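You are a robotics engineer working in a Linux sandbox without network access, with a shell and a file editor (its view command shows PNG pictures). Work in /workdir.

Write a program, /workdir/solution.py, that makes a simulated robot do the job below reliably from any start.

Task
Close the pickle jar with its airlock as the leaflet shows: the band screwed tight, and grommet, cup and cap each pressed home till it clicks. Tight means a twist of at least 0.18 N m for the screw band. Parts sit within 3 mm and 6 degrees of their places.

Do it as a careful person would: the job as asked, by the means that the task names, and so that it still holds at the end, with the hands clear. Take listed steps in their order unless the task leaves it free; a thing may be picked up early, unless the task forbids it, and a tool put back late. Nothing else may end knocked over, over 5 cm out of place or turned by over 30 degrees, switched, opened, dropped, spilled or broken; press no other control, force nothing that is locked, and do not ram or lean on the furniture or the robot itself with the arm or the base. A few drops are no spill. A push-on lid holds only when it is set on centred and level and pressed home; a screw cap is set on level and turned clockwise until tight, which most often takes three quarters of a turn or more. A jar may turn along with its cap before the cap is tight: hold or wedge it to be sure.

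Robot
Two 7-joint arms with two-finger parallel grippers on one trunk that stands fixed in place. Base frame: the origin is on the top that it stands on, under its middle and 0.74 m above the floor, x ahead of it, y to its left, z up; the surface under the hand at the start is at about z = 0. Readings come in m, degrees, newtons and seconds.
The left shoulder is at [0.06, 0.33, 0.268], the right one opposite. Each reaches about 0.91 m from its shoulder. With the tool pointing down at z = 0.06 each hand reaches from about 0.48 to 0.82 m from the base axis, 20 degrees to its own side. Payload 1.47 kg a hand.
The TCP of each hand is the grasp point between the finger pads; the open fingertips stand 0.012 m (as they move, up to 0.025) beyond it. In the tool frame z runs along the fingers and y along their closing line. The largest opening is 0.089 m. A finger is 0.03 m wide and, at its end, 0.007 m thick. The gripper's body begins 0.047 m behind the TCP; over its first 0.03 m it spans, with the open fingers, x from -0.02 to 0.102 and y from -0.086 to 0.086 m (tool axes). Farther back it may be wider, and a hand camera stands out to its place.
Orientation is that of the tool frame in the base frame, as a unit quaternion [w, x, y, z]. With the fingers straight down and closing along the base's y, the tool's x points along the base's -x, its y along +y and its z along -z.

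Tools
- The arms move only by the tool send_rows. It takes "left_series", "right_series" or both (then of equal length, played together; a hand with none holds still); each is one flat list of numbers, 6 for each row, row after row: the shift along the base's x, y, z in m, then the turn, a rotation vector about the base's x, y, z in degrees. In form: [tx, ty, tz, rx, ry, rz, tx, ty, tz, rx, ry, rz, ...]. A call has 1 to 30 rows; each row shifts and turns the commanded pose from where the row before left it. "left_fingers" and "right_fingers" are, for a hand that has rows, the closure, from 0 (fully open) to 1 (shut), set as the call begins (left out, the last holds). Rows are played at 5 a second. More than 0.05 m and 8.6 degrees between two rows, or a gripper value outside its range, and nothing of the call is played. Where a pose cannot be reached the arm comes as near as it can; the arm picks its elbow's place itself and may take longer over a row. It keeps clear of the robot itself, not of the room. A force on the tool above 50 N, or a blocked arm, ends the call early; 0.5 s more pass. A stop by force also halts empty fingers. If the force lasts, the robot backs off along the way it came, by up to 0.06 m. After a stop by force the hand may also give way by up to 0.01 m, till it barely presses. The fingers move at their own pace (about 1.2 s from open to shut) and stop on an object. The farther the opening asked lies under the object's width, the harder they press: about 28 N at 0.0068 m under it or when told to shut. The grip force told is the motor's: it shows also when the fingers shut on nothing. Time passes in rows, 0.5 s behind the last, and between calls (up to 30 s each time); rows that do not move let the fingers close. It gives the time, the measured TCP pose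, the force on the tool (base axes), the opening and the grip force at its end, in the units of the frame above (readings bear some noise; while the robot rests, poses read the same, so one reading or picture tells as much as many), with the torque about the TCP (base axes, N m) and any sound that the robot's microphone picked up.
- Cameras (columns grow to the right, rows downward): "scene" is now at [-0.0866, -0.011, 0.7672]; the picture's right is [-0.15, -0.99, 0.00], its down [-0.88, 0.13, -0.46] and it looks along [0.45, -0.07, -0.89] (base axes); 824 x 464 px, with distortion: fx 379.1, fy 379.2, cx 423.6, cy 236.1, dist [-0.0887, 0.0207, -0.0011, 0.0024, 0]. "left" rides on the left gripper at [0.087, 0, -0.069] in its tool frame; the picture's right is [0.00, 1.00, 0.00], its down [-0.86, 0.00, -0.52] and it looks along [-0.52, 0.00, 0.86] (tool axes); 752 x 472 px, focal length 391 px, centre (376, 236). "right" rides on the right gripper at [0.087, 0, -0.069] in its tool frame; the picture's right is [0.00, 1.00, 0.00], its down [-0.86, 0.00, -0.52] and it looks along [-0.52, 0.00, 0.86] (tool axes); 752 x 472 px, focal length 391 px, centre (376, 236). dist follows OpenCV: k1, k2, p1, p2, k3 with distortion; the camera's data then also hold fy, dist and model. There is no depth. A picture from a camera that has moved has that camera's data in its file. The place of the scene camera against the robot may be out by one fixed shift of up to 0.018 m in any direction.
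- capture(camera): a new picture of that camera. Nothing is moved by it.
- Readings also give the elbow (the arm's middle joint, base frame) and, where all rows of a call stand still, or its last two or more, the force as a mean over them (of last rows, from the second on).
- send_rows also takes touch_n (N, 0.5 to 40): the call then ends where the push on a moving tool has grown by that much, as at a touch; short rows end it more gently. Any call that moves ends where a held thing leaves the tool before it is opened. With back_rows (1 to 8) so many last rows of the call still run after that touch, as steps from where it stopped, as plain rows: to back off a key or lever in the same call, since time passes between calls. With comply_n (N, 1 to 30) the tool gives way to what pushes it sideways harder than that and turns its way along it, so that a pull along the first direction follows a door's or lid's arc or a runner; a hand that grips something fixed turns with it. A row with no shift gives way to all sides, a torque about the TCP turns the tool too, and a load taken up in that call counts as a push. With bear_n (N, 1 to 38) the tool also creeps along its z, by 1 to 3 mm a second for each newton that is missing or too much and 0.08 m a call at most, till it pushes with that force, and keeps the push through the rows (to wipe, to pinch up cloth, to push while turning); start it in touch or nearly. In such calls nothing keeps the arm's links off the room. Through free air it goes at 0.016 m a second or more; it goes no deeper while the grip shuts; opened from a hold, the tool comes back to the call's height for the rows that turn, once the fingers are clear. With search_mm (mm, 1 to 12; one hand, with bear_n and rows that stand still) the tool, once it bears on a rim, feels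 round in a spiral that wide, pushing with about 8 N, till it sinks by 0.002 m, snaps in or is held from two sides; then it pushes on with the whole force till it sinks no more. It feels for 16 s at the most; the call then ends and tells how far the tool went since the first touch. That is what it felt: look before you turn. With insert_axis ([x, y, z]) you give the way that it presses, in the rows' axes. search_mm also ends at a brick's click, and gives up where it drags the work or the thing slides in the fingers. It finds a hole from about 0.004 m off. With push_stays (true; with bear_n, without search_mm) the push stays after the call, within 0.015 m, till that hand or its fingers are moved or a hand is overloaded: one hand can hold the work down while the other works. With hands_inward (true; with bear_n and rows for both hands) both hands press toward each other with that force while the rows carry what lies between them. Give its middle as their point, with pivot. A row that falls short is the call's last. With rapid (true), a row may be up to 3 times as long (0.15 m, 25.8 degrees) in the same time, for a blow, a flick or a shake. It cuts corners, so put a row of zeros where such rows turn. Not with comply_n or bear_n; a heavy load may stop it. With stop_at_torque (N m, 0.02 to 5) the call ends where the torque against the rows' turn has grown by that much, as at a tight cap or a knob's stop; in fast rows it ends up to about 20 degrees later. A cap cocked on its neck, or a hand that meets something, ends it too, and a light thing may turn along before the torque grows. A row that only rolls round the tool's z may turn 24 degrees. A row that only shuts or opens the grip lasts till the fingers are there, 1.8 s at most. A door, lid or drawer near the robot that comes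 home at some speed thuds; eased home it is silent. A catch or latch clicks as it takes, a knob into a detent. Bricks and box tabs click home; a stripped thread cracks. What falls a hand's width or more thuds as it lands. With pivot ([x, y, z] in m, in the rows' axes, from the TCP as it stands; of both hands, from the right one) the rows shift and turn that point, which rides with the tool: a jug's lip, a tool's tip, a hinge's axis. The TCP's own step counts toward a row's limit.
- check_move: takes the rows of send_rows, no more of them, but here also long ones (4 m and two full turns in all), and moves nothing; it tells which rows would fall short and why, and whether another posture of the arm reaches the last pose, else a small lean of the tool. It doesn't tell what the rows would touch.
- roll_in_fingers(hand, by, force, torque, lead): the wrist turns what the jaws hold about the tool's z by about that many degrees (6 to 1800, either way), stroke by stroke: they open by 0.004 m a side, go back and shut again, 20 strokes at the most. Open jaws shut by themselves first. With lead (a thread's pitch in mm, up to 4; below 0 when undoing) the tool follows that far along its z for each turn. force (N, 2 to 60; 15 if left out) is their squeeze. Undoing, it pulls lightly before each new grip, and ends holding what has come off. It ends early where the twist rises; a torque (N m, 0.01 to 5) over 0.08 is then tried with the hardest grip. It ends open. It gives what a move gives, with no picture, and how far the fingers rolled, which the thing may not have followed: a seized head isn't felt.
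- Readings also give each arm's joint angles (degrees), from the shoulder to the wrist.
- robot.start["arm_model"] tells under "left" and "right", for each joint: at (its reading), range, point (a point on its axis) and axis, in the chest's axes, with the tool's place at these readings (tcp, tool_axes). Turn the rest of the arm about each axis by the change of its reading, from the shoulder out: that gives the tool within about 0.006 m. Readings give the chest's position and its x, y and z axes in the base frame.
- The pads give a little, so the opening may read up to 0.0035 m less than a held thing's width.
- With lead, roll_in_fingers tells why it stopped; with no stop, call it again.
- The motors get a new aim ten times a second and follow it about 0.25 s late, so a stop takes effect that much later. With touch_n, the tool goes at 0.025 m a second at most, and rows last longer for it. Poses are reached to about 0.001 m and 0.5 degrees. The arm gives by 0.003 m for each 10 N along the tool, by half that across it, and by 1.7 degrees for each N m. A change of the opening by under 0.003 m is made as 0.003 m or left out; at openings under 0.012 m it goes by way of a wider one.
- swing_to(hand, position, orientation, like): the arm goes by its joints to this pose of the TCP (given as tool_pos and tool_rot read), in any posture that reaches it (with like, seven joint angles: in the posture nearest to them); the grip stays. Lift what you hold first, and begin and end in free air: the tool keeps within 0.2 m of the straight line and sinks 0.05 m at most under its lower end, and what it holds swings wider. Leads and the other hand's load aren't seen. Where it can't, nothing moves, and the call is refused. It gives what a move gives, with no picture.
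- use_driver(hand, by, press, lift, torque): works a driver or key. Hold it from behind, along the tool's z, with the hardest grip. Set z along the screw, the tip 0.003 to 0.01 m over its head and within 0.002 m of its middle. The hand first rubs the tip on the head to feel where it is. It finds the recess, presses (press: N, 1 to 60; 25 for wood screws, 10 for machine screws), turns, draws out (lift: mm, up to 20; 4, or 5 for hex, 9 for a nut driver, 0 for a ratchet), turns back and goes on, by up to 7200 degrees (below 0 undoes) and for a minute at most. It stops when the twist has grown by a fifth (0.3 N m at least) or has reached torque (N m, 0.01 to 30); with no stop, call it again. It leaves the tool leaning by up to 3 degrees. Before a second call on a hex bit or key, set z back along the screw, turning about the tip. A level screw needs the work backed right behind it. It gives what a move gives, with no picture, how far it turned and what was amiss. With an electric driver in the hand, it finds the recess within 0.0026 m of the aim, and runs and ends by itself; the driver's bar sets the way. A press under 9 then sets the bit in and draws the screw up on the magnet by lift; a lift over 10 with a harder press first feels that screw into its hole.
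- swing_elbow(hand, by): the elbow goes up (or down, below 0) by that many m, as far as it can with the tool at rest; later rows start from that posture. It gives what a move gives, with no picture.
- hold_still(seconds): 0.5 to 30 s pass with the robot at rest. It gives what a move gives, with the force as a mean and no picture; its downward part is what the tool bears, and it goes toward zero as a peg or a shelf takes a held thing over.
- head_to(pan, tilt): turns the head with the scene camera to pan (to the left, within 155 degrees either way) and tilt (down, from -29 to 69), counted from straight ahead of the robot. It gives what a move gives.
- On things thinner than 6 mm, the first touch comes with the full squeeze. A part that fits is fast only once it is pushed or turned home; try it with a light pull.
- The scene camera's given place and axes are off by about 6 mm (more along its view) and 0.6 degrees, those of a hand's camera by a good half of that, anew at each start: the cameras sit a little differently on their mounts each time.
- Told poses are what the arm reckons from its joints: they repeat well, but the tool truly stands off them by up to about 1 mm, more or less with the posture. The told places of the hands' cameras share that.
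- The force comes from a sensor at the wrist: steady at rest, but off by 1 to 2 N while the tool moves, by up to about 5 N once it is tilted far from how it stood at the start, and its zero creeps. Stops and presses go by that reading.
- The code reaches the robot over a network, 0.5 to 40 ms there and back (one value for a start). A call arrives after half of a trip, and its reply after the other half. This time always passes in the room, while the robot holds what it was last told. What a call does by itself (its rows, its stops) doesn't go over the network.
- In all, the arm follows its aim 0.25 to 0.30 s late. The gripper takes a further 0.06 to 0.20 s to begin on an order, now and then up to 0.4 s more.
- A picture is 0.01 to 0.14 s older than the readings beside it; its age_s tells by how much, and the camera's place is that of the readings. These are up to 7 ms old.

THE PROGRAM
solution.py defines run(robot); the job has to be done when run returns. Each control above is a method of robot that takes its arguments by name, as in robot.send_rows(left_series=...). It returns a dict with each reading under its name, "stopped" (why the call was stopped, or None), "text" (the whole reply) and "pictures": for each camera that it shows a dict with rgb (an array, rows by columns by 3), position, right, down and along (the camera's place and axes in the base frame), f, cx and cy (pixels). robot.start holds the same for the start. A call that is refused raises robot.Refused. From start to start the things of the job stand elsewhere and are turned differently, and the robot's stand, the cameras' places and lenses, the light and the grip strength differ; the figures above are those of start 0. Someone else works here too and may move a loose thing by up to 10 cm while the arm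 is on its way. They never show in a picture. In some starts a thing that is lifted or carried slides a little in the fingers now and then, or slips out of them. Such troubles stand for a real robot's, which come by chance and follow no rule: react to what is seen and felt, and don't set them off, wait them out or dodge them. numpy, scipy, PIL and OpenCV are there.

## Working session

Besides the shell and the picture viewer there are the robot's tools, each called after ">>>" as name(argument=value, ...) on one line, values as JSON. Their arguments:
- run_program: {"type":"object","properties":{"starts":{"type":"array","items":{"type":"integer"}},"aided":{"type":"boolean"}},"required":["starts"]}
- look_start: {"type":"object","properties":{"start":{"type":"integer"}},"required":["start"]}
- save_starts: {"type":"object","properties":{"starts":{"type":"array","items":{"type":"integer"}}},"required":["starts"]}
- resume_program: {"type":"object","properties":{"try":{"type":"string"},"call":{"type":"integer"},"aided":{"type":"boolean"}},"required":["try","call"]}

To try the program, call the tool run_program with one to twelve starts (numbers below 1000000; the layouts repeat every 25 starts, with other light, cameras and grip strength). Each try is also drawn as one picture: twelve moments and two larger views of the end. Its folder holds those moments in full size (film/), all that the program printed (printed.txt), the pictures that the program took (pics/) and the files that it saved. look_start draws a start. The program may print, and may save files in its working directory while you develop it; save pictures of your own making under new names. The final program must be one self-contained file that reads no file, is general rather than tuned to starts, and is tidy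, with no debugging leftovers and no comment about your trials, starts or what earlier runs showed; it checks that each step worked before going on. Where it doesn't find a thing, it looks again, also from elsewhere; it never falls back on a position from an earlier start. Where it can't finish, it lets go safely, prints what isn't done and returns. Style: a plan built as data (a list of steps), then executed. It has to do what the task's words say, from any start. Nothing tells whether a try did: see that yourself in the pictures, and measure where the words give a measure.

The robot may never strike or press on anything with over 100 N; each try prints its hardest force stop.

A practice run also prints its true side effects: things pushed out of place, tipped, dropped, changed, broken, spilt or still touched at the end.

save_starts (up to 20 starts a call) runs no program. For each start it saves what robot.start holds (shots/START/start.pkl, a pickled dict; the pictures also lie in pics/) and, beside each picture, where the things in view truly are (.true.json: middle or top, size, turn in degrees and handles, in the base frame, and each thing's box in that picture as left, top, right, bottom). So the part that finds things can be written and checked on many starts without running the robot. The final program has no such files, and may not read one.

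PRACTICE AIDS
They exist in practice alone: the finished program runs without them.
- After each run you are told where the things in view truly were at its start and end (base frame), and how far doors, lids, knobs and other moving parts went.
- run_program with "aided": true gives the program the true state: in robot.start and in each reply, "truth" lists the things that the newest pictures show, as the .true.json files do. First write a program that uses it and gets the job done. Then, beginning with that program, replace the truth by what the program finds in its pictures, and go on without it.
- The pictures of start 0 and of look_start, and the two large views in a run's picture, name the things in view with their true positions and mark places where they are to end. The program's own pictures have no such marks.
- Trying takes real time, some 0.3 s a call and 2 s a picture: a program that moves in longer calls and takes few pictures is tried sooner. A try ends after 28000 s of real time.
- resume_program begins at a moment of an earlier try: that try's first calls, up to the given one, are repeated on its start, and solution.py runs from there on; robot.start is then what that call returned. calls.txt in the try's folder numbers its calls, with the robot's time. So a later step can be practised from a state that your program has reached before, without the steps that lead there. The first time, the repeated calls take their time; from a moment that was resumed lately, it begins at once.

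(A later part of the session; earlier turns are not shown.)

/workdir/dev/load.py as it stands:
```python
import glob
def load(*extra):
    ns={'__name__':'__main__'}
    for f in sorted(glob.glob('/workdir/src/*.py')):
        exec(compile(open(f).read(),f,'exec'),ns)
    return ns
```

```bash
cd /workdir; cat src/i_job.py dev/hooks.py dev/solution_dev.py dev/t_plan.py
```

```text
# ----------------------------------------------------------------------------------------------
# The steps of the job
# ----------------------------------------------------------------------------------------------
FIRM, FIRM_ENOUGH = 0.33, 0.26   # N m: the twist aimed at and the least accepted, both well over the 0.18 asked
PITCH, BAND_TRAVEL = 0.004, 0.0066
PRESS_LIMIT = 47.0               # N


class Job:
    def __init__(self, robot):
        self.rig, self.scene = Rig(robot), Scene()
        self.arms = Arms(self.rig, self.scene)
        self.eyes, self.planner = Eyes(self.arms), Planner(self.arms)
        self.surveyed, self.checked, self.fastened = False, False, set()

    @property
    def hand(self):
        return self.arms.hand

    def survey(self):
        self.arms.hand = "right"
        self.arms.switch_to("left")
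        self.eyes.survey()
        self.eyes.locate_jar()
        self.surveyed = True

    def mount(self, part):
        """Finds a part, picks it up, sets it on its seat and sees that it is there."""
        if self.arms.load and self.arms.load.part is not part:
            self.lay_down()
        if not self.arms.load:
            pose = self.eyes.locate(part)
            if self.scene.is_seated(part, pose):
                return self.scene.mount(part)
            picks = self.planner.picks_for_jar(part, pose)
            if not picks:
                return self.rearrange(part, pose)
            self.take(part, picks)
        self.set_on(part)
        self.see_seated(part)

    def rearrange(self, part, pose):
        """Lays a part that can't go on the jar as it lies, or the neighbour that is in its way, on a free spot."""
        picks = self.planner.picks_for_table(part, pose)
        neighbours = [other for other, at in self.scene.loose.items() if other is not part and norm(at.p - pose.p) < 0.09]
        for other in sorted(neighbours, key=lambda other: norm(self.scene.loose[other].p - pose.p)):
            if not picks:
                part, picks = other, self.planner.picks_for_table(other, self.eyes.locate(other))
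        self.take(part, picks)
        self.lay_down()

    def take(self, part, picks):
        arms, rig = self.arms, self.rig
        for pick in picks[:8]:
            arms.switch_to(pick.hand)
            self.open_to(pick.opening)
            goal = pick.pose @ pick.grasp.tool
            if arms.travel(pick.posture) and arms.can_glide(goal):
                break
        else:
            raise Setback(f"no hand can get at the {part.name}")
        if arms.glide(goal.shifted(HOVER * way_off(goal)), touch_n=6):
            raise Setback(f"something is in the way above the {part.name}")
        pose = self.scene.refit(part, pick.pose, [self.eyes.picture()])
        if pose is None:
            raise Setback(f"the {part.name} is no longer where it was")
        self.scene.loose[part], goal, width = pose, pose @ pick.grasp.tool, pick.grasp.width
        arms.glide(goal.shifted(0.7 * HOVER * way_off(goal)))
        if self.feel_to(goal, 1.5 * MM) > 1.5 * MM:
            raise Setback(f"the fingers met something beside the {part.name}")
        hold = arms.pose().inverse() @ pose
        rig.fingers(self.hand, width - part.pinch)
        if not arms.grips(part.squeeze * width):
            rig.fingers(self.hand, pick.opening)
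            raise Setback(f"the fingers missed the {part.name}")
        hold = Pose(hold.p * [1, 0, 1], align(hold.R[:, 1], EY) @ hold.R)
        arms.load = Load(part, hold, width, rig.width(self.hand))
        del self.scene.loose[part]
        arms.glide(goal.shifted(HOVER * way_off(goal)), 0.008)
        self.eyes.measure_hold()
        arms.rise_to(self.top() + 0.02)

    def top(self):
        return self.scene.tower().hull()[:, 2].max() if self.scene.jar else JAR_HEIGHT

    def open_to(self, width):
        if abs(self.rig.width(self.hand) - width) > 0.002:
            self.rig.fingers(self.hand, width)

    def feel_to(self, goal, step=MM):
        """Moves gently toward a pose till something resists; tells how much of the way is left."""
        for _ in range(4):
            start = self.arms.pose().p
            if not self.arms.glide(goal, step, touch_n=3.5) or norm(self.arms.pose().p - start) < MM:
                break
        return norm(self.arms.pose().p - goal.p)

    def come_over(self, ways):
        """Goes to the start of the first way down that the arm can take; gives its goal, or None."""
        for _, goal, q in ways[:5]:
            if self.arms.travel(q) and self.arms.space().line(self.arms.posture(), goal, NO_BALLS):
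                return goal
        return None

    def see_on_jar(self, part):
        """Measures a part that should be on the jar, or the jar's neck, from where the hand is."""
        scene = self.scene
        height = scene.mounted.get(part, part.seat) if part else None
        others = [Body(p.shape, scene.on_jar(h)) for p, h in scene.mounted.items() if p is not part and not p.clear]
        body = Body(part.shape, scene.on_jar(height)) if part else scene.neck()
        screens = others + [scene.neck()] * (part in (GUARD, SEAL))
        pictures = self.eyes.peer_at(body, screens)
        if not pictures:
            raise Setback("there is no view of the jar's top")
        before = scene.jar
        if not scene.fit_tower(pictures, 0.2 * MM):
            scene.jar_is_sure = False
        body = Body(body.shape, body.pose.shifted(scene.jar.p - before.p))
        seen = fit(body, pictures, leeway((3, 3, 1.5), (2, 2, .01) if part else UPRIGHT), screens, 4 * MM, 0.2 * MM)
        good = seen.support > 0.4 and (part is None or scene.is_seated(part, seen.pose))
        return seen.pose if good else None

    def set_on(self, part):
        """Brings the part in the hand onto its seat and lets it go."""
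        arms, rig, scene, load = self.arms, self.rig, self.scene, self.arms.load
        if not scene.jar_is_sure:
            self.eyes.locate_jar()
        fall = self.planner.fall(part, load.hold.inverse(), load.width)
        goal = fall is not None and self.come_over(self.planner.placings(self.hand, part, load.hold.inverse(), load.width, fall))
        if not goal:
            self.lay_down()
            raise Setback(f"the {part.name} can't go on the jar as it is held")
        base = self.see_on_jar(part.onto)
        if base is None:
            if scene.jar_is_sure and part.onto and part.onto not in self.fastened:
                scene.unmount(part.onto)
            raise Setback(f"the seat of the {part.name} is not where it was")
        rim = part.seat + part.sinks - part.shape.height / 2
        seat = (base.p + base.axis * (rim - base.p[2])) * [1, 1, 0] + part.seat * UP

        def tool_at(height):
            held = goal @ load.hold
            return Pose(seat + height * UP, align(held.axis, UP) @ held.R) @ load.hold.inverse()

        def height():
            return (arms.pose() @ load.hold).p[2] - seat[2]

        arms.glide(tool_at(part.sinks + 0.016))
        self.eyes.measure_hold()
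        fall = self.planner.fall(part, load.hold.inverse(), load.width)
        if fall is None:
            raise Setback(f"the {part.name} has slid in the fingers")
        arms.glide(tool_at(part.sinks + 0.005), 0.004)
        snaps, blocked = rig.snaps, (fall + part.sinks) / 2
        self.feel_to(tool_at(fall - 2.5 * MM * (fall < 5 * MM)))
        if height() > blocked:
            rig.stay(self.hand, 5, bear_n=8, search_mm=3, insert_axis=[0, 0, -1])
            arms.check_load()
            if height() > blocked:
                raise Setback(f"the {part.name} does not go down on its seat")
            arms.glide(arms.pose().shifted(max(fall - height(), 0.5 * MM) * UP), 2 * MM)
        self.let_go(scene.on_jar(part.seat))
        if rig.snaps > snaps:
            self.fastened.add(part)

    def let_go(self, pose):
        load = self.arms.load
        self.rig.fingers(self.hand, load.width + LET_GO)
        self.arms.load, self.scene.loose[load.part] = None, pose
        self.withdraw()

    def withdraw(self):
        """Takes the hand up from where it has worked."""
        self.arms.rise_to(max([self.top()] + [Body(part.shape, pose).hull()[:, 2].max()
                                              for part, pose in self.scene.loose.items()]) + 0.02, way_off(self.arms.pose()))

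    def see_seated(self, part):
        self.scene.mount(part)
        if self.see_on_jar(part) is None and part not in self.fastened:
            self.scene.unmount(part)
            raise Setback(f"the {part.name} is not seen on its seat")

    def lay_down(self):
        """Lays the part in the hand on a free spot of the table."""
        load = self.arms.load
        goal = self.come_over(self.planner.layings(self.hand, load.part, load.hold.inverse(), load.width))
        if goal is None:
            raise Setback(f"there is no place to lay the {load.part.name}")
        self.feel_to(goal, 2 * MM)
        self.let_go(self.arms.pose() @ load.hold)

    def reach_over(self, part, opening, ways_for):
        """Brings the better placed hand over a part on the jar and measures it; gives the way's goal and the part's pose."""
        if self.arms.load:
            self.lay_down()
        if not self.scene.jar_is_sure:
            self.eyes.locate_jar()
        options = {hand: ways_for(hand) for hand in HANDS}
        for hand in sorted(HANDS, key=lambda h: options[h][0][0] + 0.7 * (h != self.hand) if options[h] else np.inf):
            if options[hand]:
                self.arms.switch_to(hand)
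                self.open_to(opening)
                goal = self.come_over(options[hand])
                if goal:
                    pose = self.see_on_jar(part)
                    if pose is None:
                        if self.scene.jar_is_sure:
                            self.scene.unmount(part)
                        raise Setback(f"the {part.name} is not seen on its seat")
                    return goal, pose
        raise Setback(f"no hand can get over the {part.name}")

    def press(self, part, opening):
        """Presses on a part's top with the fingertips, harder by degrees, till it clicks."""
        rig, arms = self.rig, self.arms
        tool = Pose((part.shape.height / 2 + fingertip(opening)) * UP, TOOL_DOWN)
        goal, pose = self.reach_over(part, opening, lambda hand: self.planner.ways_onto(
            hand, self.scene.on_jar(part.seat), tool, 0.025, hand_balls(opening)))
        goal = Pose(pose.to_world(tool.p * UP), goal.R)
        arms.glide(goal.shifted(0.012 * UP))
        snaps = rig.snaps
        if not MM < self.feel_to(goal.shifted(-0.005 * UP)) < 0.009:
            raise Setback(f"the fingertips did not meet the {part.name} where they should")
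        for force in (12, 20, 29, 38):
            if rig.snaps == snaps:
                rig.stay(self.hand, 8, bear_n=force)
        for _ in range(12):
            if rig.snaps > snaps or rig.force(self.hand)[2] > PRESS_LIMIT or rig.rows(self.hand, [0, 0, -MM, 0, 0, 0] + [0] * 6):
                break
        clicked = rig.snaps > snaps
        arms.glide(goal.shifted(0.025 * UP), 0.005)
        if not clicked:
            raise Setback(f"the {part.name} did not click")
        self.fastened.add(part)
        self.scene.mounted[part] = part.seat - MM

    def screw(self, part):
        """Turns the band clockwise in strokes till the wrist feels it tight."""
        rig, arms = self.rig, self.arms
        width = 2 * part.shape.radius
        opening, tool = width + 0.014, Pose((fingertip(width) + 2.5 * MM - part.shape.height / 2) * UP, TOOL_DOWN)
        goal, pose = self.reach_over(part, opening, lambda hand: self.planner.strokes(hand, part, tool, opening))
        goal = Pose(pose.p + tool.p, goal.R)
        arms.glide(goal.shifted(0.025 * UP))
        if self.feel_to(goal) > 1.5 * MM:
            raise Setback("the fingers met something beside the band")
        sweep = self.planner.sweep(self.hand, arms.posture(), opening)
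        if sweep < 45:
            raise Setback("there is no room to turn the band")
        turned, snug, twist, lead = 0, False, 0, 0
        while twist < FIRM_ENOUGH and turned < 1100:
            arms.glide(goal.shifted(-lead * UP))
            slack = rig.moment(self.hand)[2]
            rig.fingers(self.hand, width - part.pinch)
            if not arms.grips(width):
                rig.fingers(self.hand, opening)
                raise Setback("the fingers missed the band")
            if snug:
                twist, snug = self.tighten(slack), False
            else:
                row = [0, 0, -PITCH * sweep / 30 / 360, 0, 0, -sweep / 30]
                snug = bool(rig.rows(self.hand, row * 30, stop_at_torque=0.12))
            turned += max(np.degrees(-to_rotvec(arms.pose().R @ goal.R.T)[2]), 10)
            lead = min(PITCH * turned / 360, pose.p[2] - part.seat + BAND_TRAVEL)
            self.scene.mounted[part] = pose.p[2] - lead
            rig.fingers(self.hand, opening)
        self.withdraw()
        self.scene.mounted[part] = part.seat - BAND_TRAVEL
        if self.see_on_jar(part) is None:
            self.scene.unmount(part)
            raise Setback("the band has not gone down its thread")
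        if twist < FIRM_ENOUGH:
            raise Setback("the band does not come tight")
        print(f"The band is tight at {twist:.2f} N m.")
        self.fastened.add(part)

    def tighten(self, slack):
        """Turns on in small steps, at last bearing down in case the jar turns along; gives the twist that then stands."""
        twist = 0
        for step in range(12):
            self.rig.rows(self.hand, [0, 0, 0, 0, 0, -0.7] * 2 + [0] * 6, **({"bear_n": 8} if step >= 7 else {}))
            twist = self.rig.moment(self.hand)[2] - slack
            if twist >= FIRM:
                break
        return twist

    def check(self):
        """Looks the whole airlock over from two sides."""
        self.scene.jar_is_sure = False
        self.eyes.locate_jar()
        self.checked = True

    def recover(self):
        try:
            self.withdraw()
        except (Setback, self.rig.robot.Refused) as trouble:
            print(f"While backing off: {trouble}")

    def finish(self):
        """Lets go of what is held, and takes the hands clear."""
        for action in (self.lay_down,) * bool(self.arms.load) + (self.withdraw, self.arms.park):
            try:
                action()
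            except (Setback, self.rig.robot.Refused) as trouble:
                print(f"While finishing: {trouble}")


# ----------------------------------------------------------------------------------------------
# The plan
# ----------------------------------------------------------------------------------------------
@dataclass(eq=False)
class Step:
    words: str
    action: object
    arguments: tuple
    is_done: object
    tries: int = 6


def mounting(part):
    return Step(f"set the {part.name} on", Job.mount, (part,), lambda job: part in job.scene.mounted, 8)


def fastening(words, action, part, *more):
    return Step(words, action, (part, *more), lambda job: part in job.fastened)


PLAN = [
    Step("find the jar and the parts", Job.survey, (), lambda job: job.surveyed, 2),
    mounting(GUARD),
    mounting(SEAL),
    mounting(LID),
    mounting(BAND),
    fastening("screw the band tight", Job.screw, BAND),
    mounting(GROMMET),
    fastening("press the grommet home", Job.press, GROMMET, 0.0),
    mounting(CUP),
    fastening("press the cup home", Job.press, CUP, 0.029),
    mounting(BELL),
    mounting(CAP),
    fastening("press the cap home", Job.press, CAP, 0.012),
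    Step("look the airlock over", Job.check, (), lambda job: job.checked, 2),
]


def run(robot):
    job, tried = Job(robot), []
    while True:
        left = [step for step in PLAN if not step.is_done(job)]
        if not left or tried.count(left[0]) == left[0].tries:
            break
        tried.append(left[0])
        try:
            left[0].action(job, *left[0].arguments)
        except (Setback, robot.Refused) as trouble:
            print(f"Setback while trying to {left[0].words}: {trouble}")
            job.recover()
    job.finish()
    print("Not done: " + "; ".join(step.words for step in left) if left else "The jar is closed with its airlock.")
"""dev wrapper: runs src with logging"""
import sys,pickle,time,traceback,glob,os
sys.path.insert(0,'/workdir/dev')
import numpy as np,cv2
np.set_printoptions(precision=1,suppress=True,linewidth=170)
TN={'guard':'pickle guard','seal':'rubber seal','lid':'airlock lid','band':'screw band','grommet':'rubber grommet','cup':'airlock cup','bell':'floating bell','cap':'vented cap'}
def install(G):
    LOG=[];S=dict(truth={},fresh={},job=None,tag='',calls=0,t0=time.process_time())
    norm=G['norm']
    def P(*a): 
        j=S['job'];print(f"[{S['calls']}|{j.rig.state['time_s']:.0f}]",*a,flush=True)
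    class Proxy:
        def __init__(s,r): s.r=r;s.start=r.start;s.Refused=r.Refused
        def __getattr__(s,n):
            f=getattr(s.r,n)
            def g(**k):
                try: r=f(**k)
                except s.r.Refused as e:
                    P('   refused',n,str(e)[:90]);raise
                S['calls']+=1
                if n=='capture':
                    S['fresh']={t['name']:t for t in r.get('truth') or []};S['truth'].update(S['fresh'])
                    rig=S['job'].rig;pic=dict(r['pictures'][k['camera']]);pic['png']=cv2.imencode('.jpg',pic.pop('rgb'),[1,97,cv2.IMWRITE_JPEG_SAMPLING_FACTOR,cv2.IMWRITE_JPEG_SAMPLING_FACTOR_444])[1]
                    LOG.append(dict(tag=S['tag'],call=S['calls'],hand=k['camera'],pic=pic,read={a:b for a,b in rig.state.items() if a not in('pictures','text','truth','arm_model')},truth=r.get('truth')))
                elif n=='send_rows' and (r['stopped'] or r.get('heard') or 'bear_n' in k):
                    h=S['job'].hand
                    P('   rows',{a:b for a,b in k.items() if 'series' not in a and 'axis' not in a},'p',np.array(r[h+'_tool_pos'])*1000,'F',r[h+'_force'],'Mz',r[h+'_moment'][2],'w',r[h+'_width'],r.get('heard') or '',(r['stopped'] or '').split('; the comm')[0][-70:])
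                elif r.get('heard') or r.get('stopped'): P('   ',n,r.get('heard'),r.get('stopped'))
                return r
            return g
    def err(name,pose,fresh=False):
        t=S['fresh' if fresh else 'truth'].get(TN.get(name,name))
        if pose is None: return 'NONE'+(f" true {np.array(t['centre'])*1000} {t['tilt']}" if t else '')
        if t is None: return f'{pose.p*1000} tilt {pose.tilt:.0f}'
        return f"err {(pose.p-t['centre'])*1000} tilt {pose.tilt:.0f}/{t['tilt']}"
    def wrap(cls,name,after=None,before=None):
        f=getattr(G[cls],name)
        def g(self,*a,**k):
            old=S['tag'];S['tag']=old+'/'+name+''.join(':'+x.name for x in a if isinstance(x,G['Part']))
            try:
                if before: before(self,*a)
                t=time.process_time();r=f(self,*a,**k)
                S['dt']=time.process_time()-t
                if after: after(self,r,*a)
                return r
            finally: S['tag']=old
        setattr(G[cls],name,g);return f,g
    fits=[];fit0=G['fit']
    def fit(*a,**k):
        r=fit0(*a,**k);fits.append(r);del fits[:-8];return r
    G['fit']=fit
    def sup(k=-1): return f'sup {fits[k].support:.2f} n {fits[k].count}'
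    i0=G['Job'].__init__
    def init(self,robot): S['job']=self;i0(self,robot)
    G['Job'].__init__=init
    def jar(sc): 
        t=S['truth'].get('pickle jar');return 'jar None' if sc.jar is None else f"jar {sc.jar.p[:2]*1000} sure {sc.jar_is_sure}"+(f" err {(sc.jar.p-t['centre'])[:2]*1000} yaw {t.get('yaw')}" if t else '')
    wrap('Eyes','survey',lambda s,r,*a:P('survey',jar(s.scene),[p.name for p in G['PARTS'] if p not in s.scene.loose and p not in s.scene.mounted],len(s.scene.boards),{h:round(m[1],2) for h,m in s.mounts.items()}))
    wrap('Eyes','locate_jar',lambda s,r:P('locate_jar',jar(s.scene)))
    wrap('Eyes','locate',lambda s,r,p:P('LOCATE',p.name,r.p*1000,err(p.name,r)))
    wrap('Eyes','measure_hold',lambda s,r:P(' hold',r,err(s.arms.load.part.name,s.arms.pose()@s.arms.load.hold,True),'in tool',s.arms.load.hold.p*1000,sup(-4),'slid %.2f'%max(f.support for f in fits[-3:])))
    def picks(s,r,part,*a):
        if not r: return P(' NO PICKS')
        k=r[0];t=k.pose@k.grasp.tool
        P(f" picks {len(r)} {S['dt']:.0f}s {k.hand} cost {k.cost:.1f} lean {G['angle_between'](k.grasp.tool.axis,-G['UP'])*np.sign(k.grasp.tool.R[2,0]):.0f} at",k.grasp.tool.p*1000,f'w {k.grasp.width:.3f} open {k.opening:.3f} q',np.degrees(k.posture).round())
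    wrap('Planner','picks',picks)
    wrap('Scene','refit',lambda s,r,part,*a:S['tag'].endswith('take:'+part.name+'/refit:'+part.name) and P(' hover',err(part.name,r,True),sup()))
    wrap('Job','see_on_jar',lambda s,r,part:P(' see',part and part.name,r is not None,err(part.name if part else 'pickle jar',fits[-1].pose,True),'off',(fits[-1].pose.p-s.scene.on_jar(s.scene.mounted.get(part,part.seat) if part else .1283).p)*1000,sup(),'tower',sup(-2)))
    wrap('Job','feel_to',lambda s,r,*a:P(' felt, left %.1f'%(r*1000)))
    def swung(s,r,hand,q,*a):
        if not r or np.abs(s.posture(hand)-q).max()>.5: P('   swing',r,'asked',np.degrees(q).round(),'got',np.degrees(s.posture(hand)).round())
    wrap('Rig','swing',swung)
    wrap('Space','route',lambda s,r,a,b,*x:r is None and P('   NO ROUTE',np.degrees(a).round(),np.degrees(b).round()))
    wrap('Job','tighten',lambda s,r,*a:P(' twist %.2f'%r))
    for n in('take','set_on','lay_down'): wrap('Job',n)
    for n in('mount','press','screw','survey','check'):
        f,g=wrap('Job',n,before=lambda s,*a,n=n:P('==',n,*[x.name for x in a[:1]],'cpu %.0f'%(time.process_time()-S['t0'])))
        for st in G['PLAN']:
            if st.action is f: st.action=g
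    def run(robot,prepare=None):
        try:
            if prepare: prepare(G,S)
            G['run'](Proxy(robot))
        except Exception: traceback.print_exc(file=sys.stdout)
        finally: pickle.dump(LOG,open('log.pkl','wb'))
    return run
import sys
sys.path.insert(0,'/workdir/dev')
from load import load
import hooks
run=hooks.install(load())
from vt import *
from t_scene import TN,setup
np.set_printoptions(precision=1,suppress=True,linewidth=150)
class FakeRobot:
    start={**{h+'_joint angles':np.degrees(PARKQ) for h in HANDS},**{h+'_width':OPEN for h in HANDS}}
for run in ALL[int(sys.argv[1])::int(sys.argv[2])]:
    L,M,casts,P,T=setup(run);job=Job(FakeRobot());sc=job.scene
    sc.find_leaflet(P);sc.update_jar(P);sc.find_boards(P)
    for p in PARTS: sc.update_part(p,P)
    print(run,sc.jar.p*1000,sc.jar_is_sure)
    for p in PARTS:
        t=time.time();r=job.planner.picks_for_jar(p,sc.loose[p])
        if r:
            k=r[0];job.arms.hand=k.hand
            if len(sys.argv)>3 or k.cost>3.5 or sc.loose[p].tilt>10: print(f"  {p.name} tilt {sc.loose[p].tilt:.0f} n{len(r)} {time.time()-t:.0f}s {k.hand} cost {k.cost:.1f} lean {angle_between(k.grasp.tool.axis,-UP)*np.sign(k.grasp.tool.R[2,0]):.0f} at",k.grasp.tool.p*1000,f'g{k.grasp.cost:.1f} w {k.grasp.width:.3f} open {k.opening:.3f} fall {job.planner.fall(p,k.grasp.tool,k.grasp.width)*1000:.1f} q',np.degrees(k.posture).round(),flush=True)
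        else: print('  ',p.name,'NO PICK',sc.loose[p].p,sc.loose[p].tilt,time.time()-t,flush=True)
        sc.mount(p)
        if p is BAND: sc.mounted[p]-=.007
```

```bash
cd /workdir; cat dev/vis.py dev/vt.py dev/load.py; grep -n "grommet" runs/030_start0/printed.txt | head -20; python3 - <<'E'
import sys,pickle
for s in (0,1,3):
    L=pickle.load(open(f'runs/030_start{s}/log.pkl','rb'))
    for e in L:
        if 'grommet' in e['tag'] and ('take' in e['tag'] or 'set_on' in e['tag']):
            h=e['hand'];r=e['read'];print(s,e['call'],e['tag'],r['time_s'],r[h+'_width'],r[h+'_gripper_force'])
E
```

```text
import pickle,cv2,numpy as np
def proj(pic,P):
    d=np.atleast_2d(P)-pic['position'];z=d@pic['along']
    return np.c_[pic['cx']+pic['f']*(d@pic['right'])/z,pic['cy']+pic['f']*(d@pic['down'])/z]
def tile(ims,n):
    ims=list(ims)
    while len(ims)%n: ims.append(np.zeros_like(ims[0]))
    return np.vstack([np.hstack(ims[i:i+n]) for i in range(0,len(ims),n)])
def loadlog(run):
    import glob
    L=pickle.load(open(glob.glob(f'/workdir/runs/{run}*')[0]+'/log.pkl','rb'))
    for l in L:
        if 'png' in l['pic']: l['pic']['rgb']=cv2.imdecode(l['pic'].pop('png'),1)
    return L
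from common import *
from vis import tile,loadlog
import json,os
def mount_from(x): return NOMINAL_MOUNT@Pose(np.array(x[3:6]),from_rotvec(x[:3]))
CAL0={h:mount_from(x) for h,x in pickle.load(open('/workdir/runs/011_start0/cal.pkl','rb')).items()}
def pic_of(l,mounts=None,casts=None):
    h=l['hand'];q={k:np.radians(l['read'][k+'_joint angles']) for k in HANDS}
    robot=[Body(Balls(np.vstack([whole_arm(h,q[h])[:len(ARM_BALLS)],whole_arm(OTHER[h],q[OTHER[h]]),MAST_BALLS])),standing([0,0,0]))]
    return Picture(l['pic'],l['read'][h+'_tool_pos'],(mounts or {}).get(h,NOMINAL_MOUNT),l['read'][h+'_width'],robot,(casts or {}).get(h,0.))
def draw(pic,bodies,centre,half=90,s=4,screens=(),shift=(0,0),gamma=.8,text=''):
    c=np.round(pic.project(np.array(centre))).astype(int)
    M=np.array([[s,0,-(c[0]-half)*s],[0,s,-(c[1]-half)*s]],float)
    im=cv2.warpAffine(pic.rgb[...,::-1].copy(),M,(int(2*half*s),int(2*half*s)),flags=cv2.INTER_CUBIC);im=(255*(im.clip(0,255)/255)**gamma).astype(np.uint8)
    for b in bodies:
        o=Outline(b,pic,screens)
        for u in o.pixels+shift:
            v=M@np.r_[u,1];cv2.circle(im,(int(v[0]*16),int(v[1]*16)),14,(255,255,0),-1,cv2.LINE_AA,4)
    cv2.putText(im,text,(3,14),0,.45,(255,255,255))
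    return im
def show(ims,n): cv2.imwrite('/workdir/tmp/a.png',tile(ims,n))
def mvec(m):
    d=NOMINAL_MOUNT.inverse()@m;return np.r_[np.degrees(to_rotvec(d.R)),d.p*1000]
STARTS=(26,29,34,36,39,43)
def mounts_of(L):
    out={}
    for h in HANDS:
        ls=[l for l in L if l['hand']==h and l['tag'].startswith(('survey','fingers'))][:2]
        out[h]=max((measure_mount(pic_of(l)) for l in ls),key=lambda r:r[1])[0]
    return out
def tget(l,name): return next((t for t in l['truth'] if t['name']==name),None)
def at(p,axis=UP): return Pose(np.array(p,float),align(UP,unit(axis)))
ALL=[f'025_start{n}' for n in STARTS]+[f'026_start{n}' for n in (52,53,56,58,60,62,65,66,69,71,73,74)]
SH={'pickle guard':Solid((0,19.55,0,3.1),(0,5.9,0,20.2),(0,5.1,0,21)),'rubber seal':Solid((17,19.3,0,7.7),(17,24,5.3,7.7)),
'airlock lid':Solid((7.85,16,0,7),(7.85,24,4.2,7),(7.85,12.85,0,17.9)),'screw band':Solid((25,27.4,0,16.9),(18.35,27.4,15.2,16.9)),
'rubber grommet':Solid((4.8,6.8,0,16.8),(4.8,11.4,8.1,16.8)),'floating bell':Solid((6.7,10.35,0,30.4),(0,10.35,28,30.4)),
'vented cap':Solid((19.4,22.05,0,11.9),(0,21.25,9.4,13)),'airlock cup':Solid((0,4.3,0,22),(0,19,20.2,22.2),(17.2,19,20.2,68))}
def load_run(run):
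    L=loadlog(run);f=f'/workdir/tmp/mounts_{run}.pkl'
    if os.path.exists(f): M={h:Pose(*v) for h,v in pickle.load(open(f,'rb')).items()}
    else: M=mounts_of(L);pickle.dump({h:(m.p,m.R) for h,m in M.items()},open(f,'wb'))
    return L,M
import glob
def load(*extra):
    ns={'__name__':'__main__'}
    for f in sorted(glob.glob('/workdir/src/*.py')):
        exec(compile(open(f).read(),f,'exec'),ns)
    return ns
65:[200|334] == mount grommet cpu 34
66:[212|353] LOCATE grommet [ 175.5 -224.4   18.4] err [ 0.5 -0.4 -0.6] tilt 0/0
76:Setback while trying to set the grommet on: the grommet has slipped out of the fingers
77:[242|397] == mount grommet cpu 39
78:[261|429] survey jar [244.5 -90.3] sure True err [0.5 0.7] yaw -93.0 ['grommet'] 3 {'left': 0.93, 'right': 0.95}
79:[276|454] survey jar [243.7 -91. ] sure True err [-0.3  0. ] yaw -93.0 ['grommet'] 3 {'left': 0.93, 'right': 0.95}
104:[301|489] survey jar [244.1 -90.8] sure True err [0.1 0.2] yaw -93.0 ['grommet'] 3 {'left': 0.93, 'right': 0.95}
178:Setback while trying to set the grommet on: the grommet is not to be seen
179:[334|539] == mount grommet cpu 54
284:[373|590] survey jar [244.4 -90.1] sure True err [0.4 0.9] yaw -93.0 ['grommet'] 3 {'left': 0.93, 'right': 0.95}
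288:[400|637] survey jar [243.7 -90.2] sure True err [-0.3  0.8] yaw -93.0 ['grommet'] 3 {'left': 0.93, 'right': 0.95}
289:[415|664] survey jar [243.8 -90.4] sure True err [-0.2  0.6] yaw -93.0 ['grommet'] 3 {'left': 0.93, 'right': 0.95}
292:[437|697] survey jar [244.3 -90.3] sure True err [0.3 0.7] yaw -93.0 ['grommet'] 3 {'left': 0.93, 'right': 0.95}
293:[452|739] survey jar [245.2 -91.3] sure True err [ 1.2 -0.3] yaw -93.0 ['grommet'] 3 {'left': 0.93, 'right': 0.95}
294:Setback while trying to set the grommet on: the grommet is not to be seen
295:[452|739] == mount grommet cpu 73
296:[470|772] survey jar [244.4 -90.7] sure True err [0.4 0.3] yaw -93.0 ['grommet'] 3 {'left': 0.93, 'right': 0.95}
299:[504|829] survey jar [244.6 -90.1] sure True err [0.6 0.9] yaw -93.0 ['grommet'] 3 {'left': 0.93, 'right': 0.95}
300:[524|860] survey jar [243.9 -90.6] sure True err [-0.1  0.4] yaw -93.0 ['grommet'] 3 {'left': 0.93, 'right': 0.95}
303:[548|906] survey jar [244.9 -90.8] sure True err [0.9 0.2] yaw -93.0 ['grommet'] 3 {'left': 0.93, 'right': 0.95}
0 223 /mount:grommet/take:grommet 371.0 0.0409 0.0
0 228 /mount:grommet/take:grommet/measure_hold 381.4 0.0171 7.4
0 236 /mount:grommet/set_on:grommet/see_on_jar:lid 391.6 0.0171 7.4
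0 238 /mount:grommet/set_on:grommet/see_on_jar:lid 393.3 0.0171 7.7
0 240 /mount:grommet/set_on:grommet/measure_hold 394.8 0.0171 7.5
1 217 /mount:grommet/take:grommet 353.2 0.0403 0.0
1 222 /mount:grommet/take:grommet/measure_hold 363.6 0.0171 10.1
1 226 /mount:grommet/set_on:grommet/see_on_jar:lid 368.4 0.0171 10.0
1 228 /mount:grommet/set_on:grommet/see_on_jar:lid 370.1 0.0171 9.7
1 230 /mount:grommet/set_on:grommet/measure_hold 371.7 0.0171 9.9
3 190 /mount:grommet/take:grommet 334.5 0.0411 0.1
3 195 /mount:grommet/take:grommet/measure_hold 344.9 0.0172 9.3
3 199 /mount:grommet/set_on:grommet/see_on_jar:lid 350.8 0.0172 8.6
3 201 /mount:grommet/set_on:grommet/see_on_jar:lid 352.6 0.0172 9.0
3 203 /mount:grommet/set_on:grommet/measure_hold 354.9 0.0172 9.2
```

```bash
cd /workdir; cat runs/030_start0/printed.txt | head -120 | cut -c1-220; ls runs/030_start0 | head; sed -n 1,12p runs/030_start0/calls.txt | cut -c1-200
```

```text
[0|0] == survey cpu 0
[16|32] survey jar [244.3 -91. ] sure True err [ 0.3 -0. ] yaw -93.0 [] 3 {'left': 0.93, 'right': 0.95}
[20|44] locate_jar jar [244.  -90.9] sure True err [0.  0.1] yaw -93.0
[20|44] == mount guard cpu 9
[24|48] LOCATE guard [195.6  51.9  20.5] err [ 0.6  0.9 -0.5] tilt 0/0
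[24|48]  picks 44 1s right cost 0.8 lean 0 at [ 0.   0.  24.4] w 0.012 open 0.030 q [  48.  -10.   22.  135.    4.   54. -158.]
[28|57]  hover err [ 0.6  0.9 -0.5] tilt 0/0 sup 0.60 n 189
[30|63]  felt, left 0.4
[33|66]  hold True err [ 0.7  0.5 -0.1] tilt 0/0 in tool [-0.6 -0.  24.4] sup 0.55 n 176 slid 0.57
[39|72]  see None True err [ 0.3 -0.1 57.8] tilt 0/0 off [ 0.   0.  -0.5] sup 0.82 n 708 tower sup 0.82 n 706
[41|73]  hold True err [ 0.1  0.8 -0.9] tilt 0/0 in tool [-0.8  0.  24.9] sup 0.55 n 180 slid 0.56
[43|78]  felt, left 0.8
[49|82]  see guard True err [ 0.5 -0.4 -0.5] tilt 1/0 off [ 0.3 -0.9 -0.6] sup 0.63 n 301 tower sup 0.58 n 957
[49|82] == mount seal cpu 13
[54|90] LOCATE seal [224.3 113.6  13.8] err [ 0.3 -0.4 -0.2] tilt 0/0
[54|90]  picks 48 1s right cost 1.2 lean 0 at [ 0.   0.  24.1] w 0.048 open 0.066 q [ 69.   4.   1. 122.  -0.  54.  55.]
[58|99]  hover err [ 0.1 -0.3 -0.2] tilt 0/0 sup 0.83 n 233
[60|105]  felt, left 0.9
[63|109]  hold True err [0.2 0.6 0.7] tilt 0/0 in tool [ 0.6 -0.1 23.5] sup 0.56 n 254 slid 0.58
[69|116]  see None True err [-0.1 -0.2 57.8] tilt 0/0 off [-0.  -0.  -0.6] sup 0.79 n 613 tower sup 0.63 n 890
[71|118]  hold True err [0.8 0.3 0.7] tilt 0/0 in tool [ 0.7 -0.1 23.4] sup 0.62 n 256 slid 0.62
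[73|119]    rows {'touch_n': 3.5} p [243.5 -91.4 165.2] F [-0.1, 0.0, 1.3] Mz 0.0 w 0.0221  10 (right hand): the force on the tool changed by as much as was asked
[74|123]  felt, left 1.7
[80|129]  see seal True err [ 0.1  0.4 -0.3] tilt 0/0 off [ 0.  -0.  -0.3] sup 0.70 n 595 tower sup 0.56 n 1030
[80|129] == mount lid cpu 17
[85|140] LOCATE lid [215.8 193.3  18.9] err [-0.2  0.3 -0.1] tilt 0/0
[85|140]  picks 47 1s right cost 1.6 lean 0 at [ 0.   0.  25.1] w 0.026 open 0.044 q [  64.   23.   10.  109.   -6.   48. -163.]
[89|145]  hover err [-0.   0.3 -0.1] tilt 0/0 sup 0.71 n 282
[91|152]  felt, left 1.8
Setback while trying to set the lid on: the fingers met something beside the lid
[92|153] == mount lid cpu 20
[99|162] LOCATE lid [216.1 193.1  18.9] err [ 0.1  0.1 -0.1] tilt 0/0
[99|162]  picks 47 1s right cost 1.6 lean 0 at [ 0.   0.  25.1] w 0.026 open 0.044 q [ 72.  23.   2. 109.  -1.  48.  59.]
[102|167]  hover err [ 0.   0.3 -0.1] tilt 0/0 sup 0.72 n 284
[104|173]  felt, left 1.2
[107|177]  hold True err [-1.5 -0.7 -1.3] tilt 2/0 in tool [-1.5 -0.  25. ] sup 0.47 n 220 slid 0.54
[113|184]  see seal True err [ 0.   0.6 -0.1] tilt 0/0 off [ 0.  -0.  -0.1] sup 0.75 n 584 tower sup 0.58 n 1005
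[115|185]  hold True err [-1.7  0.6 -0.9] tilt 0/2 in tool [-1.5 -0.1 25.1] sup 0.58 n 228 slid 0.59
[117|187]    rows {'touch_n': 3.5} p [245.4 -90.1 175.2] F [-0.3, -0.2, 0.6] Mz -0.01 w 0.0255  10 (right hand): the force on the tool changed by as much as was asked
[118|189]    rows {'touch_n': 3.5} p [244.7 -89.8 174.1] F [-0.3, -0.2, 0.4] Mz -0.01 w 0.0255   4 (right hand): the force on the tool changed by as much as was asked
[119|191]    rows {'touch_n': 3.5} p [244.8 -89.8 174.2] F [-0.3, -0.1, 0.7] Mz 0.0 w 0.0255   3 (right hand): the force on the tool changed by as much as was asked
[119|192]  felt, left 3.6
[125|198]  see lid True err [-0.3  0.9 -0.4] tilt 0/0 off [-0.1 -0.1 -0.4] sup 0.77 n 663 tower sup 0.60 n 912
[125|198] == mount band cpu 25
[130|204] LOCATE band [207.5 274.5  18.4] err [-0.5 -0.5 -0.6] tilt 0/0
[130|204]  picks 104 4s left cost 2.9 lean 0 at [ 0.   0.  18.5] w 0.055 open 0.073 q [116. -68. -62. 169. 121. -73.  16.]
[141|225]  hover err [ 0.2 -0.7 -0.5] tilt 0/0 sup 0.74 n 254
[143|232]  felt, left 0.3
[146|236]  hold True err [-0.4 -0.5 -0.2] tilt 0/0 in tool [-0.  -0.1 18.1] sup 0.64 n 386 slid 0.65
[148|239]    refused swing_to it found no way there; nothing moved
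[148|239]    refused swing_to it found no way there; nothing moved
[156|247]  see lid True err [ 0.2  0.1 -0.2] tilt 1/0 off [-0.1  0.1 -0.2] sup 0.74 n 665 tower sup 0.57 n 908
[158|249]  hold True err [ 0.4 -0.1  0.7] tilt 0/0 in tool [-0.1  0.  18.2] sup 0.64 n 393 slid 0.65
[160|250]    rows {'touch_n': 3.5} p [245.  -91.4 164.6] F [0.3, -2.9, -0.7] Mz -0.01 w 0.0543   17 (left hand): the force on the tool changed by as much as was asked
[161|254]    rows {'touch_n': 3.5} p [245.  -91.4 164.6] F [-0.1, -1.1, 0.4] Mz -0.03 w 0.0543  w 3 (left hand): the force on the tool changed by as much as was asked
[161|255]  felt, left 3.0
[167|260]  see band True err [ 0.6 -0.4  0. ] tilt 1/0 off [ 0.1 -0.4  0. ] sup 0.70 n 670 tower sup 0.61 n 1075
[167|260] == screw band cpu 32
[173|266]  see band True err [ 0.8 -0.5  0. ] tilt 1/0 off [ 0.2 -0.4  0. ] sup 0.68 n 665 tower sup 0.61 n 1062
[175|273]  felt, left 0.2
[190|322]    rows {'stop_at_torque': 0.12} p [244.7 -91.4 154.9] F [0.4, -0.2, 0.1] Mz -0.21 w 0.054  stopped in row 8 (left hand): the torque grew by the amount asked
[194|329]  twist 0.41
[200|334]  see band True err [ 0.6 -0.2  0.3] tilt 1/0 off [-0.  -0.1 -0.1] sup 0.81 n 516 tower sup 0.63 n 966
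The band is tight at 0.41 N m.
[200|334] == mount grommet cpu 34
[212|353] LOCATE grommet [ 175.5 -224.4   18.4] err [ 0.5 -0.4 -0.6] tilt 0/0
[212|353]  picks 19 1s right cost 2.4 lean 0 at [ 0.   0.  24.8] w 0.023 open 0.041 q [137. -69. -61. 169. 122. -74. -52.]
[215|361]    swing False asked [ 79. -79. -15. 146.  35.  76. -54.] got [ -2. -67.  -0. 138.  67. 134. -91.]
[223|371]  hover err [-0.   0.2 -0.6] tilt 0/0 sup 0.82 n 107
[225|378]  felt, left 0.2
[228|381]  hold True err [-0.3 -0.1 -0.8] tilt 0/0 in tool [-0.2 -0.1 25. ] sup 0.52 n 120 slid 0.52
[230|385]    refused swing_to it found no way there; nothing moved
[230|385]    refused swing_to it found no way there; nothing moved
[238|393]  see lid True err [ 0.   0.2 -0.3] tilt 0/0 off [-0.   0.1 -0.4] sup 0.77 n 383 tower sup 0.59 n 975
[240|395]  hold True err [ 0.2 -0.4 -0.6] tilt 0/0 in tool [-0.2 -0.1 25.2] sup 0.60 n 119 slid 0.61
Setback while trying to set the grommet on: the grommet has slipped out of the fingers
[242|397] == mount grommet cpu 39
[261|429] survey jar [244.5 -90.3] sure True err [0.5 0.7] yaw -93.0 ['grommet'] 3 {'left': 0.93, 'right': 0.95}
[276|454] survey jar [243.7 -91. ] sure True err [-0.3  0. ] yaw -93.0 ['grommet'] 3 {'left': 0.93, 'right': 0.95}
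[287|469]    refused swing_to it found no way there; nothing moved
[288|471]    refused swing_to it found no way there; nothing moved
[289|472]    refused swing_to it found no way there; nothing moved
[290|472]    refused swing_to it found no way there; nothing moved
[290|472]    swing False asked [-36. -53. -11. 145. 165. -88. -92.] got [-31. -54. -12. 145. 158. -84. -83.]
[290|472]    swing False asked [-36. -53. -11. 145. 165. -88. -92.] got [-31. -54. -12. 145. 158. -84. -83.]
[290|472]    swing False asked [-36. -53. -11. 145. 165. -88. -92.] got [-31. -54. -12. 145. 158. -84. -83.]
[290|472]    swing False asked [-36. -53. -11. 145. 165. -88. -92.] got [-31. -54. -12. 145. 158. -84. -83.]
[290|472]    refused swing_to it found no way there; nothing moved
[291|473]    refused swing_to it found no way there; nothing moved
[291|473]    refused swing_to it found no way there; nothing moved
[292|474]    refused swing_to it found no way there; nothing moved
[292|474]    swing False asked [-34. -53. -11. 145. 163. -87. -88.] got [-30. -54. -12. 145. 162. -87. -85.]
[292|474]    swing False asked [-34. -53. -11. 145. 163. -87. -88.] got [-30. -54. -12. 145. 162. -87. -85.]
[292|474]    swing False asked [-36. -53. -11. 145. 165. -88. -92.] got [-30. -54. -12. 145. 162. -87. -85.]
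[292|474]    swing False asked [-36. -53. -11. 145. 165. -88. -92.] got [-30. -54. -12. 145. 162. -87. -85.]
[292|474]    refused swing_to it found no way there; nothing moved
[292|474]    refused swing_to it found no way there; nothing moved
[293|475]    refused swing_to it found no way there; nothing moved
[293|475]    refused swing_to it found no way there; nothing moved
[293|475]    swing False asked [-31. -54. -12. 145. 163. -88. -86.] got [-29. -54. -12. 145. 162. -88. -84.]
[293|475]    swing False asked [-33. -53. -11. 145. 164. -87. -88.] got [-29. -54. -12. 145. 162. -88. -84.]
[293|475]    swing False asked [-33. -53. -11. 145. 164. -87. -88.] got [-29. -54. -12. 145. 162. -88. -84.]
[293|475]    swing False asked [-36. -53. -11. 145. 165. -88. -92.] got [-29. -54. -12. 145. 162. -88. -84.]
[301|489] survey jar [244.1 -90.8] sure True err [0.1 0.2] yaw -93.0 ['grommet'] 3 {'left': 0.93, 'right': 0.95}
[317|516] survey jar [244.8 -90.7] sure True err [0.8 0.3] yaw -93.0 [] 3 {'left': 0.93, 'right': 0.95}
[324|528]    refused swing_to it found no way there; nothing moved
[325|530]    refused swing_to it found no way there; nothing moved
[326|532]    refused swing_to it found no way there; nothing moved
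[327|533]    refused swing_to it found no way there; nothing moved
[327|533]    swing False asked [127. -14.   5. 142. -23.  59. 115.] got [118. -15.  13. 142. -17.  58.  91.]
[327|533]    swing False asked [127. -14.   5. 142. -23.  59. 115.] got [118. -15.  13. 142. -17.  58.  91.]
[327|533]    swing False asked [127. -14.   5. 142. -23.  59. 115.] got [118. -15.  13. 142. -17.  58.  91.]
[327|533]    swing False asked [127. -14.   5. 142. -23.  59. 115.] got [118. -15.  13. 142. -17.  58.  91.]
[327|533]    refused swing_to it found no way there; nothing moved
[328|534]    refused swing_to it found no way there; nothing moved
[328|534]    refused swing_to it found no way there; nothing moved
[328|534]    refused swing_to it found no way there; nothing moved
[328|534]    swing False asked [119. -15.  13. 142. -19.  58. 105.] got [116. -15.  15. 142. -18.  58. 102.]
[328|534]    swing False asked [122. -15.  10. 142. -20.  59. 108.] got [116. -15.  15. 142. -18.  58. 102.]
[328|534]    swing False asked [127. -14.   5. 142. -23.  59. 115.] got [116. -15.  15. 142. -18.  58. 102.]
calls.txt
film
film.png
log.pkl
pics
printed.txt
solution.py
1 3.5 s swing_to
2 4.6 s swing_to
3 4.6 s capture
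4 6.1 s swing_to
5 6.1 s capture
6 13.1 s swing_to
7 13.1 s capture
8 15.5 s swing_to
9 17.8 s swing_to
10 21.2 s swing_to
11 21.2 s capture
12 23.4 s swing_to
```

```bash
cd /workdir; sed -n 236,250p runs/030_start0/calls.txt | cut -c1-200; python3 - <<'E'
import sys,pickle
for s,c in ((0,240),(1,230),(3,203)):
    L=pickle.load(open(f'runs/030_start{s}/log.pkl','rb'))
    for e in [e for e in L if e['call']>=c][:5]:
        h=e['hand'];r=e['read'];print(s,e['call'],e['tag'],h,r['time_s'],r['left_width'],r['left_gripper_force'],r['right_width'],r['right_gripper_force'],[(t['centre'],t['tilt']) for t in e['truth'] if 'grommet' in t['name']], r[h+'_tool_pos'])
E
grep -n -B3 -A2 "slipped" runs/030_start{1,3}/printed.txt | cut -c1-220
```

```text
236 391.6 s capture
237 393.3 s send_rows
238 393.3 s capture
239 394.8 s send_rows
240 394.8 s capture
241 396.6 s send_rows
242 397.3 s send_rows
243 398.7 s swing_to
244 398.7 s capture
245 400.9 s swing_to
246 400.9 s capture
247 403.4 s swing_to
248 403.4 s capture
249 405.4 s swing_to
250 405.4 s capture
0 240 /mount:grommet/set_on:grommet/measure_hold right 394.8 0.0692 0.1 0.0171 7.5 [([0.243, -0.09, 0.182], 0)] [0.2433, -0.0902, 0.2066]
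0 244 /mount:grommet/locate:grommet right 398.7 0.0692 0.1 0.0227 27.8 [([0.217, -0.068, 0.294], 19)] [0.2228, -0.0729, 0.3174]
0 246 /mount:grommet/locate:grommet right 400.9 0.0692 0.1 0.0227 27.8 [([0.217, -0.114, 0.294], 19)] [0.2226, -0.1093, 0.3173]
0 248 /mount:grommet/locate:grommet/survey right 403.4 0.0692 0.0 0.0227 28.0 [([0.184, -0.123, 0.294], 19)] [0.1909, -0.1266, 0.3172]
0 250 /mount:grommet/locate:grommet/survey right 405.4 0.0692 0.1 0.0227 28.3 [([0.167, -0.318, 0.293], 19)] [0.1747, -0.317, 0.3167]
1 230 /mount:grommet/set_on:grommet/measure_hold left 371.7 0.0171 9.9 0.0889 0.1 [([0.169, 0.104, 0.182], 0)] [0.1689, 0.104, 0.2067]
1 234 /mount:grommet/locate:grommet left 377.1 0.0224 28.2 0.0889 0.0 [([0.142, 0.128, 0.293], 19)] [0.1478, 0.123, 0.3168]
1 236 /mount:grommet/locate:grommet left 379.4 0.0224 27.9 0.0889 0.0 [([0.141, 0.082, 0.294], 19)] [0.1473, 0.0871, 0.3171]
1 239 /mount:grommet/locate:grommet/survey left 383.1 0.0224 27.7 0.0889 0.1 [([0.301, -0.02, 0.294], 19)] [0.3067, -0.025, 0.3171]
1 241 /mount:grommet/locate:grommet/survey left 385.3 0.0224 28.4 0.0889 0.1 [([0.338, 0.233, 0.293], 19)] [0.3458, 0.2331, 0.3165]
3 203 /mount:grommet/set_on:grommet/measure_hold right 354.9 0.0889 0.0 0.0172 9.2 [([0.325, -0.194, 0.183], 0)] [0.3298, -0.1901, 0.2069]
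3 207 /mount:grommet/locate:grommet right 360.5 0.0889 0.0 0.0224 27.6 [([0.307, -0.171, 0.292], 19)] [0.3083, -0.1717, 0.3174]
3 209 /mount:grommet/locate:grommet right 366.9 0.0889 0.1 0.0224 28.3 [([0.307, -0.209, 0.292], 19)] [0.3083, -0.2078, 0.3171]
3 211 /mount:grommet/locate:grommet/survey right 369.1 0.0889 0.1 0.0224 28.0 [([0.198, -0.027, 0.292], 19)] [0.1986, -0.0253, 0.3171]
3 214 /mount:grommet/locate:grommet/survey right 373.2 0.0889 0.1 0.0224 27.8 [([0.1, -0.602, 0.292], 19)] [0.1019, -0.6012, 0.3165]
runs/030_start1/printed.txt-65-[222|364]  hold True err [-0.3  0.3 -0.1] tilt 0/0 in tool [-0.1 -0.  24.7] sup 0.50 n 125 slid 0.53
runs/030_start1/printed.txt-66-[228|370]  see lid True err [ 0.1 -0.3 -0.1] tilt 0/0 off [-0.   0.  -0.1] sup 0.61 n 464 tower sup 0.57 n 929
runs/030_start1/printed.txt-67-[230|372]  hold True err [ 0.   0.1 -0.2] tilt 0/0 in tool [-0.   0.  24.9] sup 0.49 n 132 slid 0.54
runs/030_start1/printed.txt:68:Setback while trying to set the grommet on: the grommet has slipped out of the fingers
runs/030_start1/printed.txt-69-[232|374] == mount grommet cpu 35
runs/030_start1/printed.txt-70-[257|407] survey jar [169.5 104.3] sure True err [ 0.5 -0.7] yaw 92.0 ['grommet'] 3 {'left': 0.9, 'right': 0.94}
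--
runs/030_start3/printed.txt-62-[195|345]  hold True err [0.  0.3 0.4] tilt 0/0 in tool [-6.2  0.  24. ] sup 0.49 n 113 slid 0.50
runs/030_start3/printed.txt-63-[201|353]  see lid True err [-0.1  0.7  0.5] tilt 0/0 off [0.1 0.  0.5] sup 0.69 n 366 tower sup 0.63 n 992
runs/030_start3/printed.txt-64-[203|355]  hold True err [-0.3  0.3 -0. ] tilt 0/0 in tool [-6.3 -0.1 23.9] sup 0.43 n 115 slid 0.44
runs/030_start3/printed.txt:65:Setback while trying to set the grommet on: the grommet has slipped out of the fingers
runs/030_start3/printed.txt-66-[205|358] == mount grommet cpu 33
runs/030_start3/printed.txt-67-[223|391] survey jar [ 325.  -194.4] sure True err [-0.   0.6] yaw 156.0 ['grommet'] 3 {'left': 0.93, 'right': 0.9}
```

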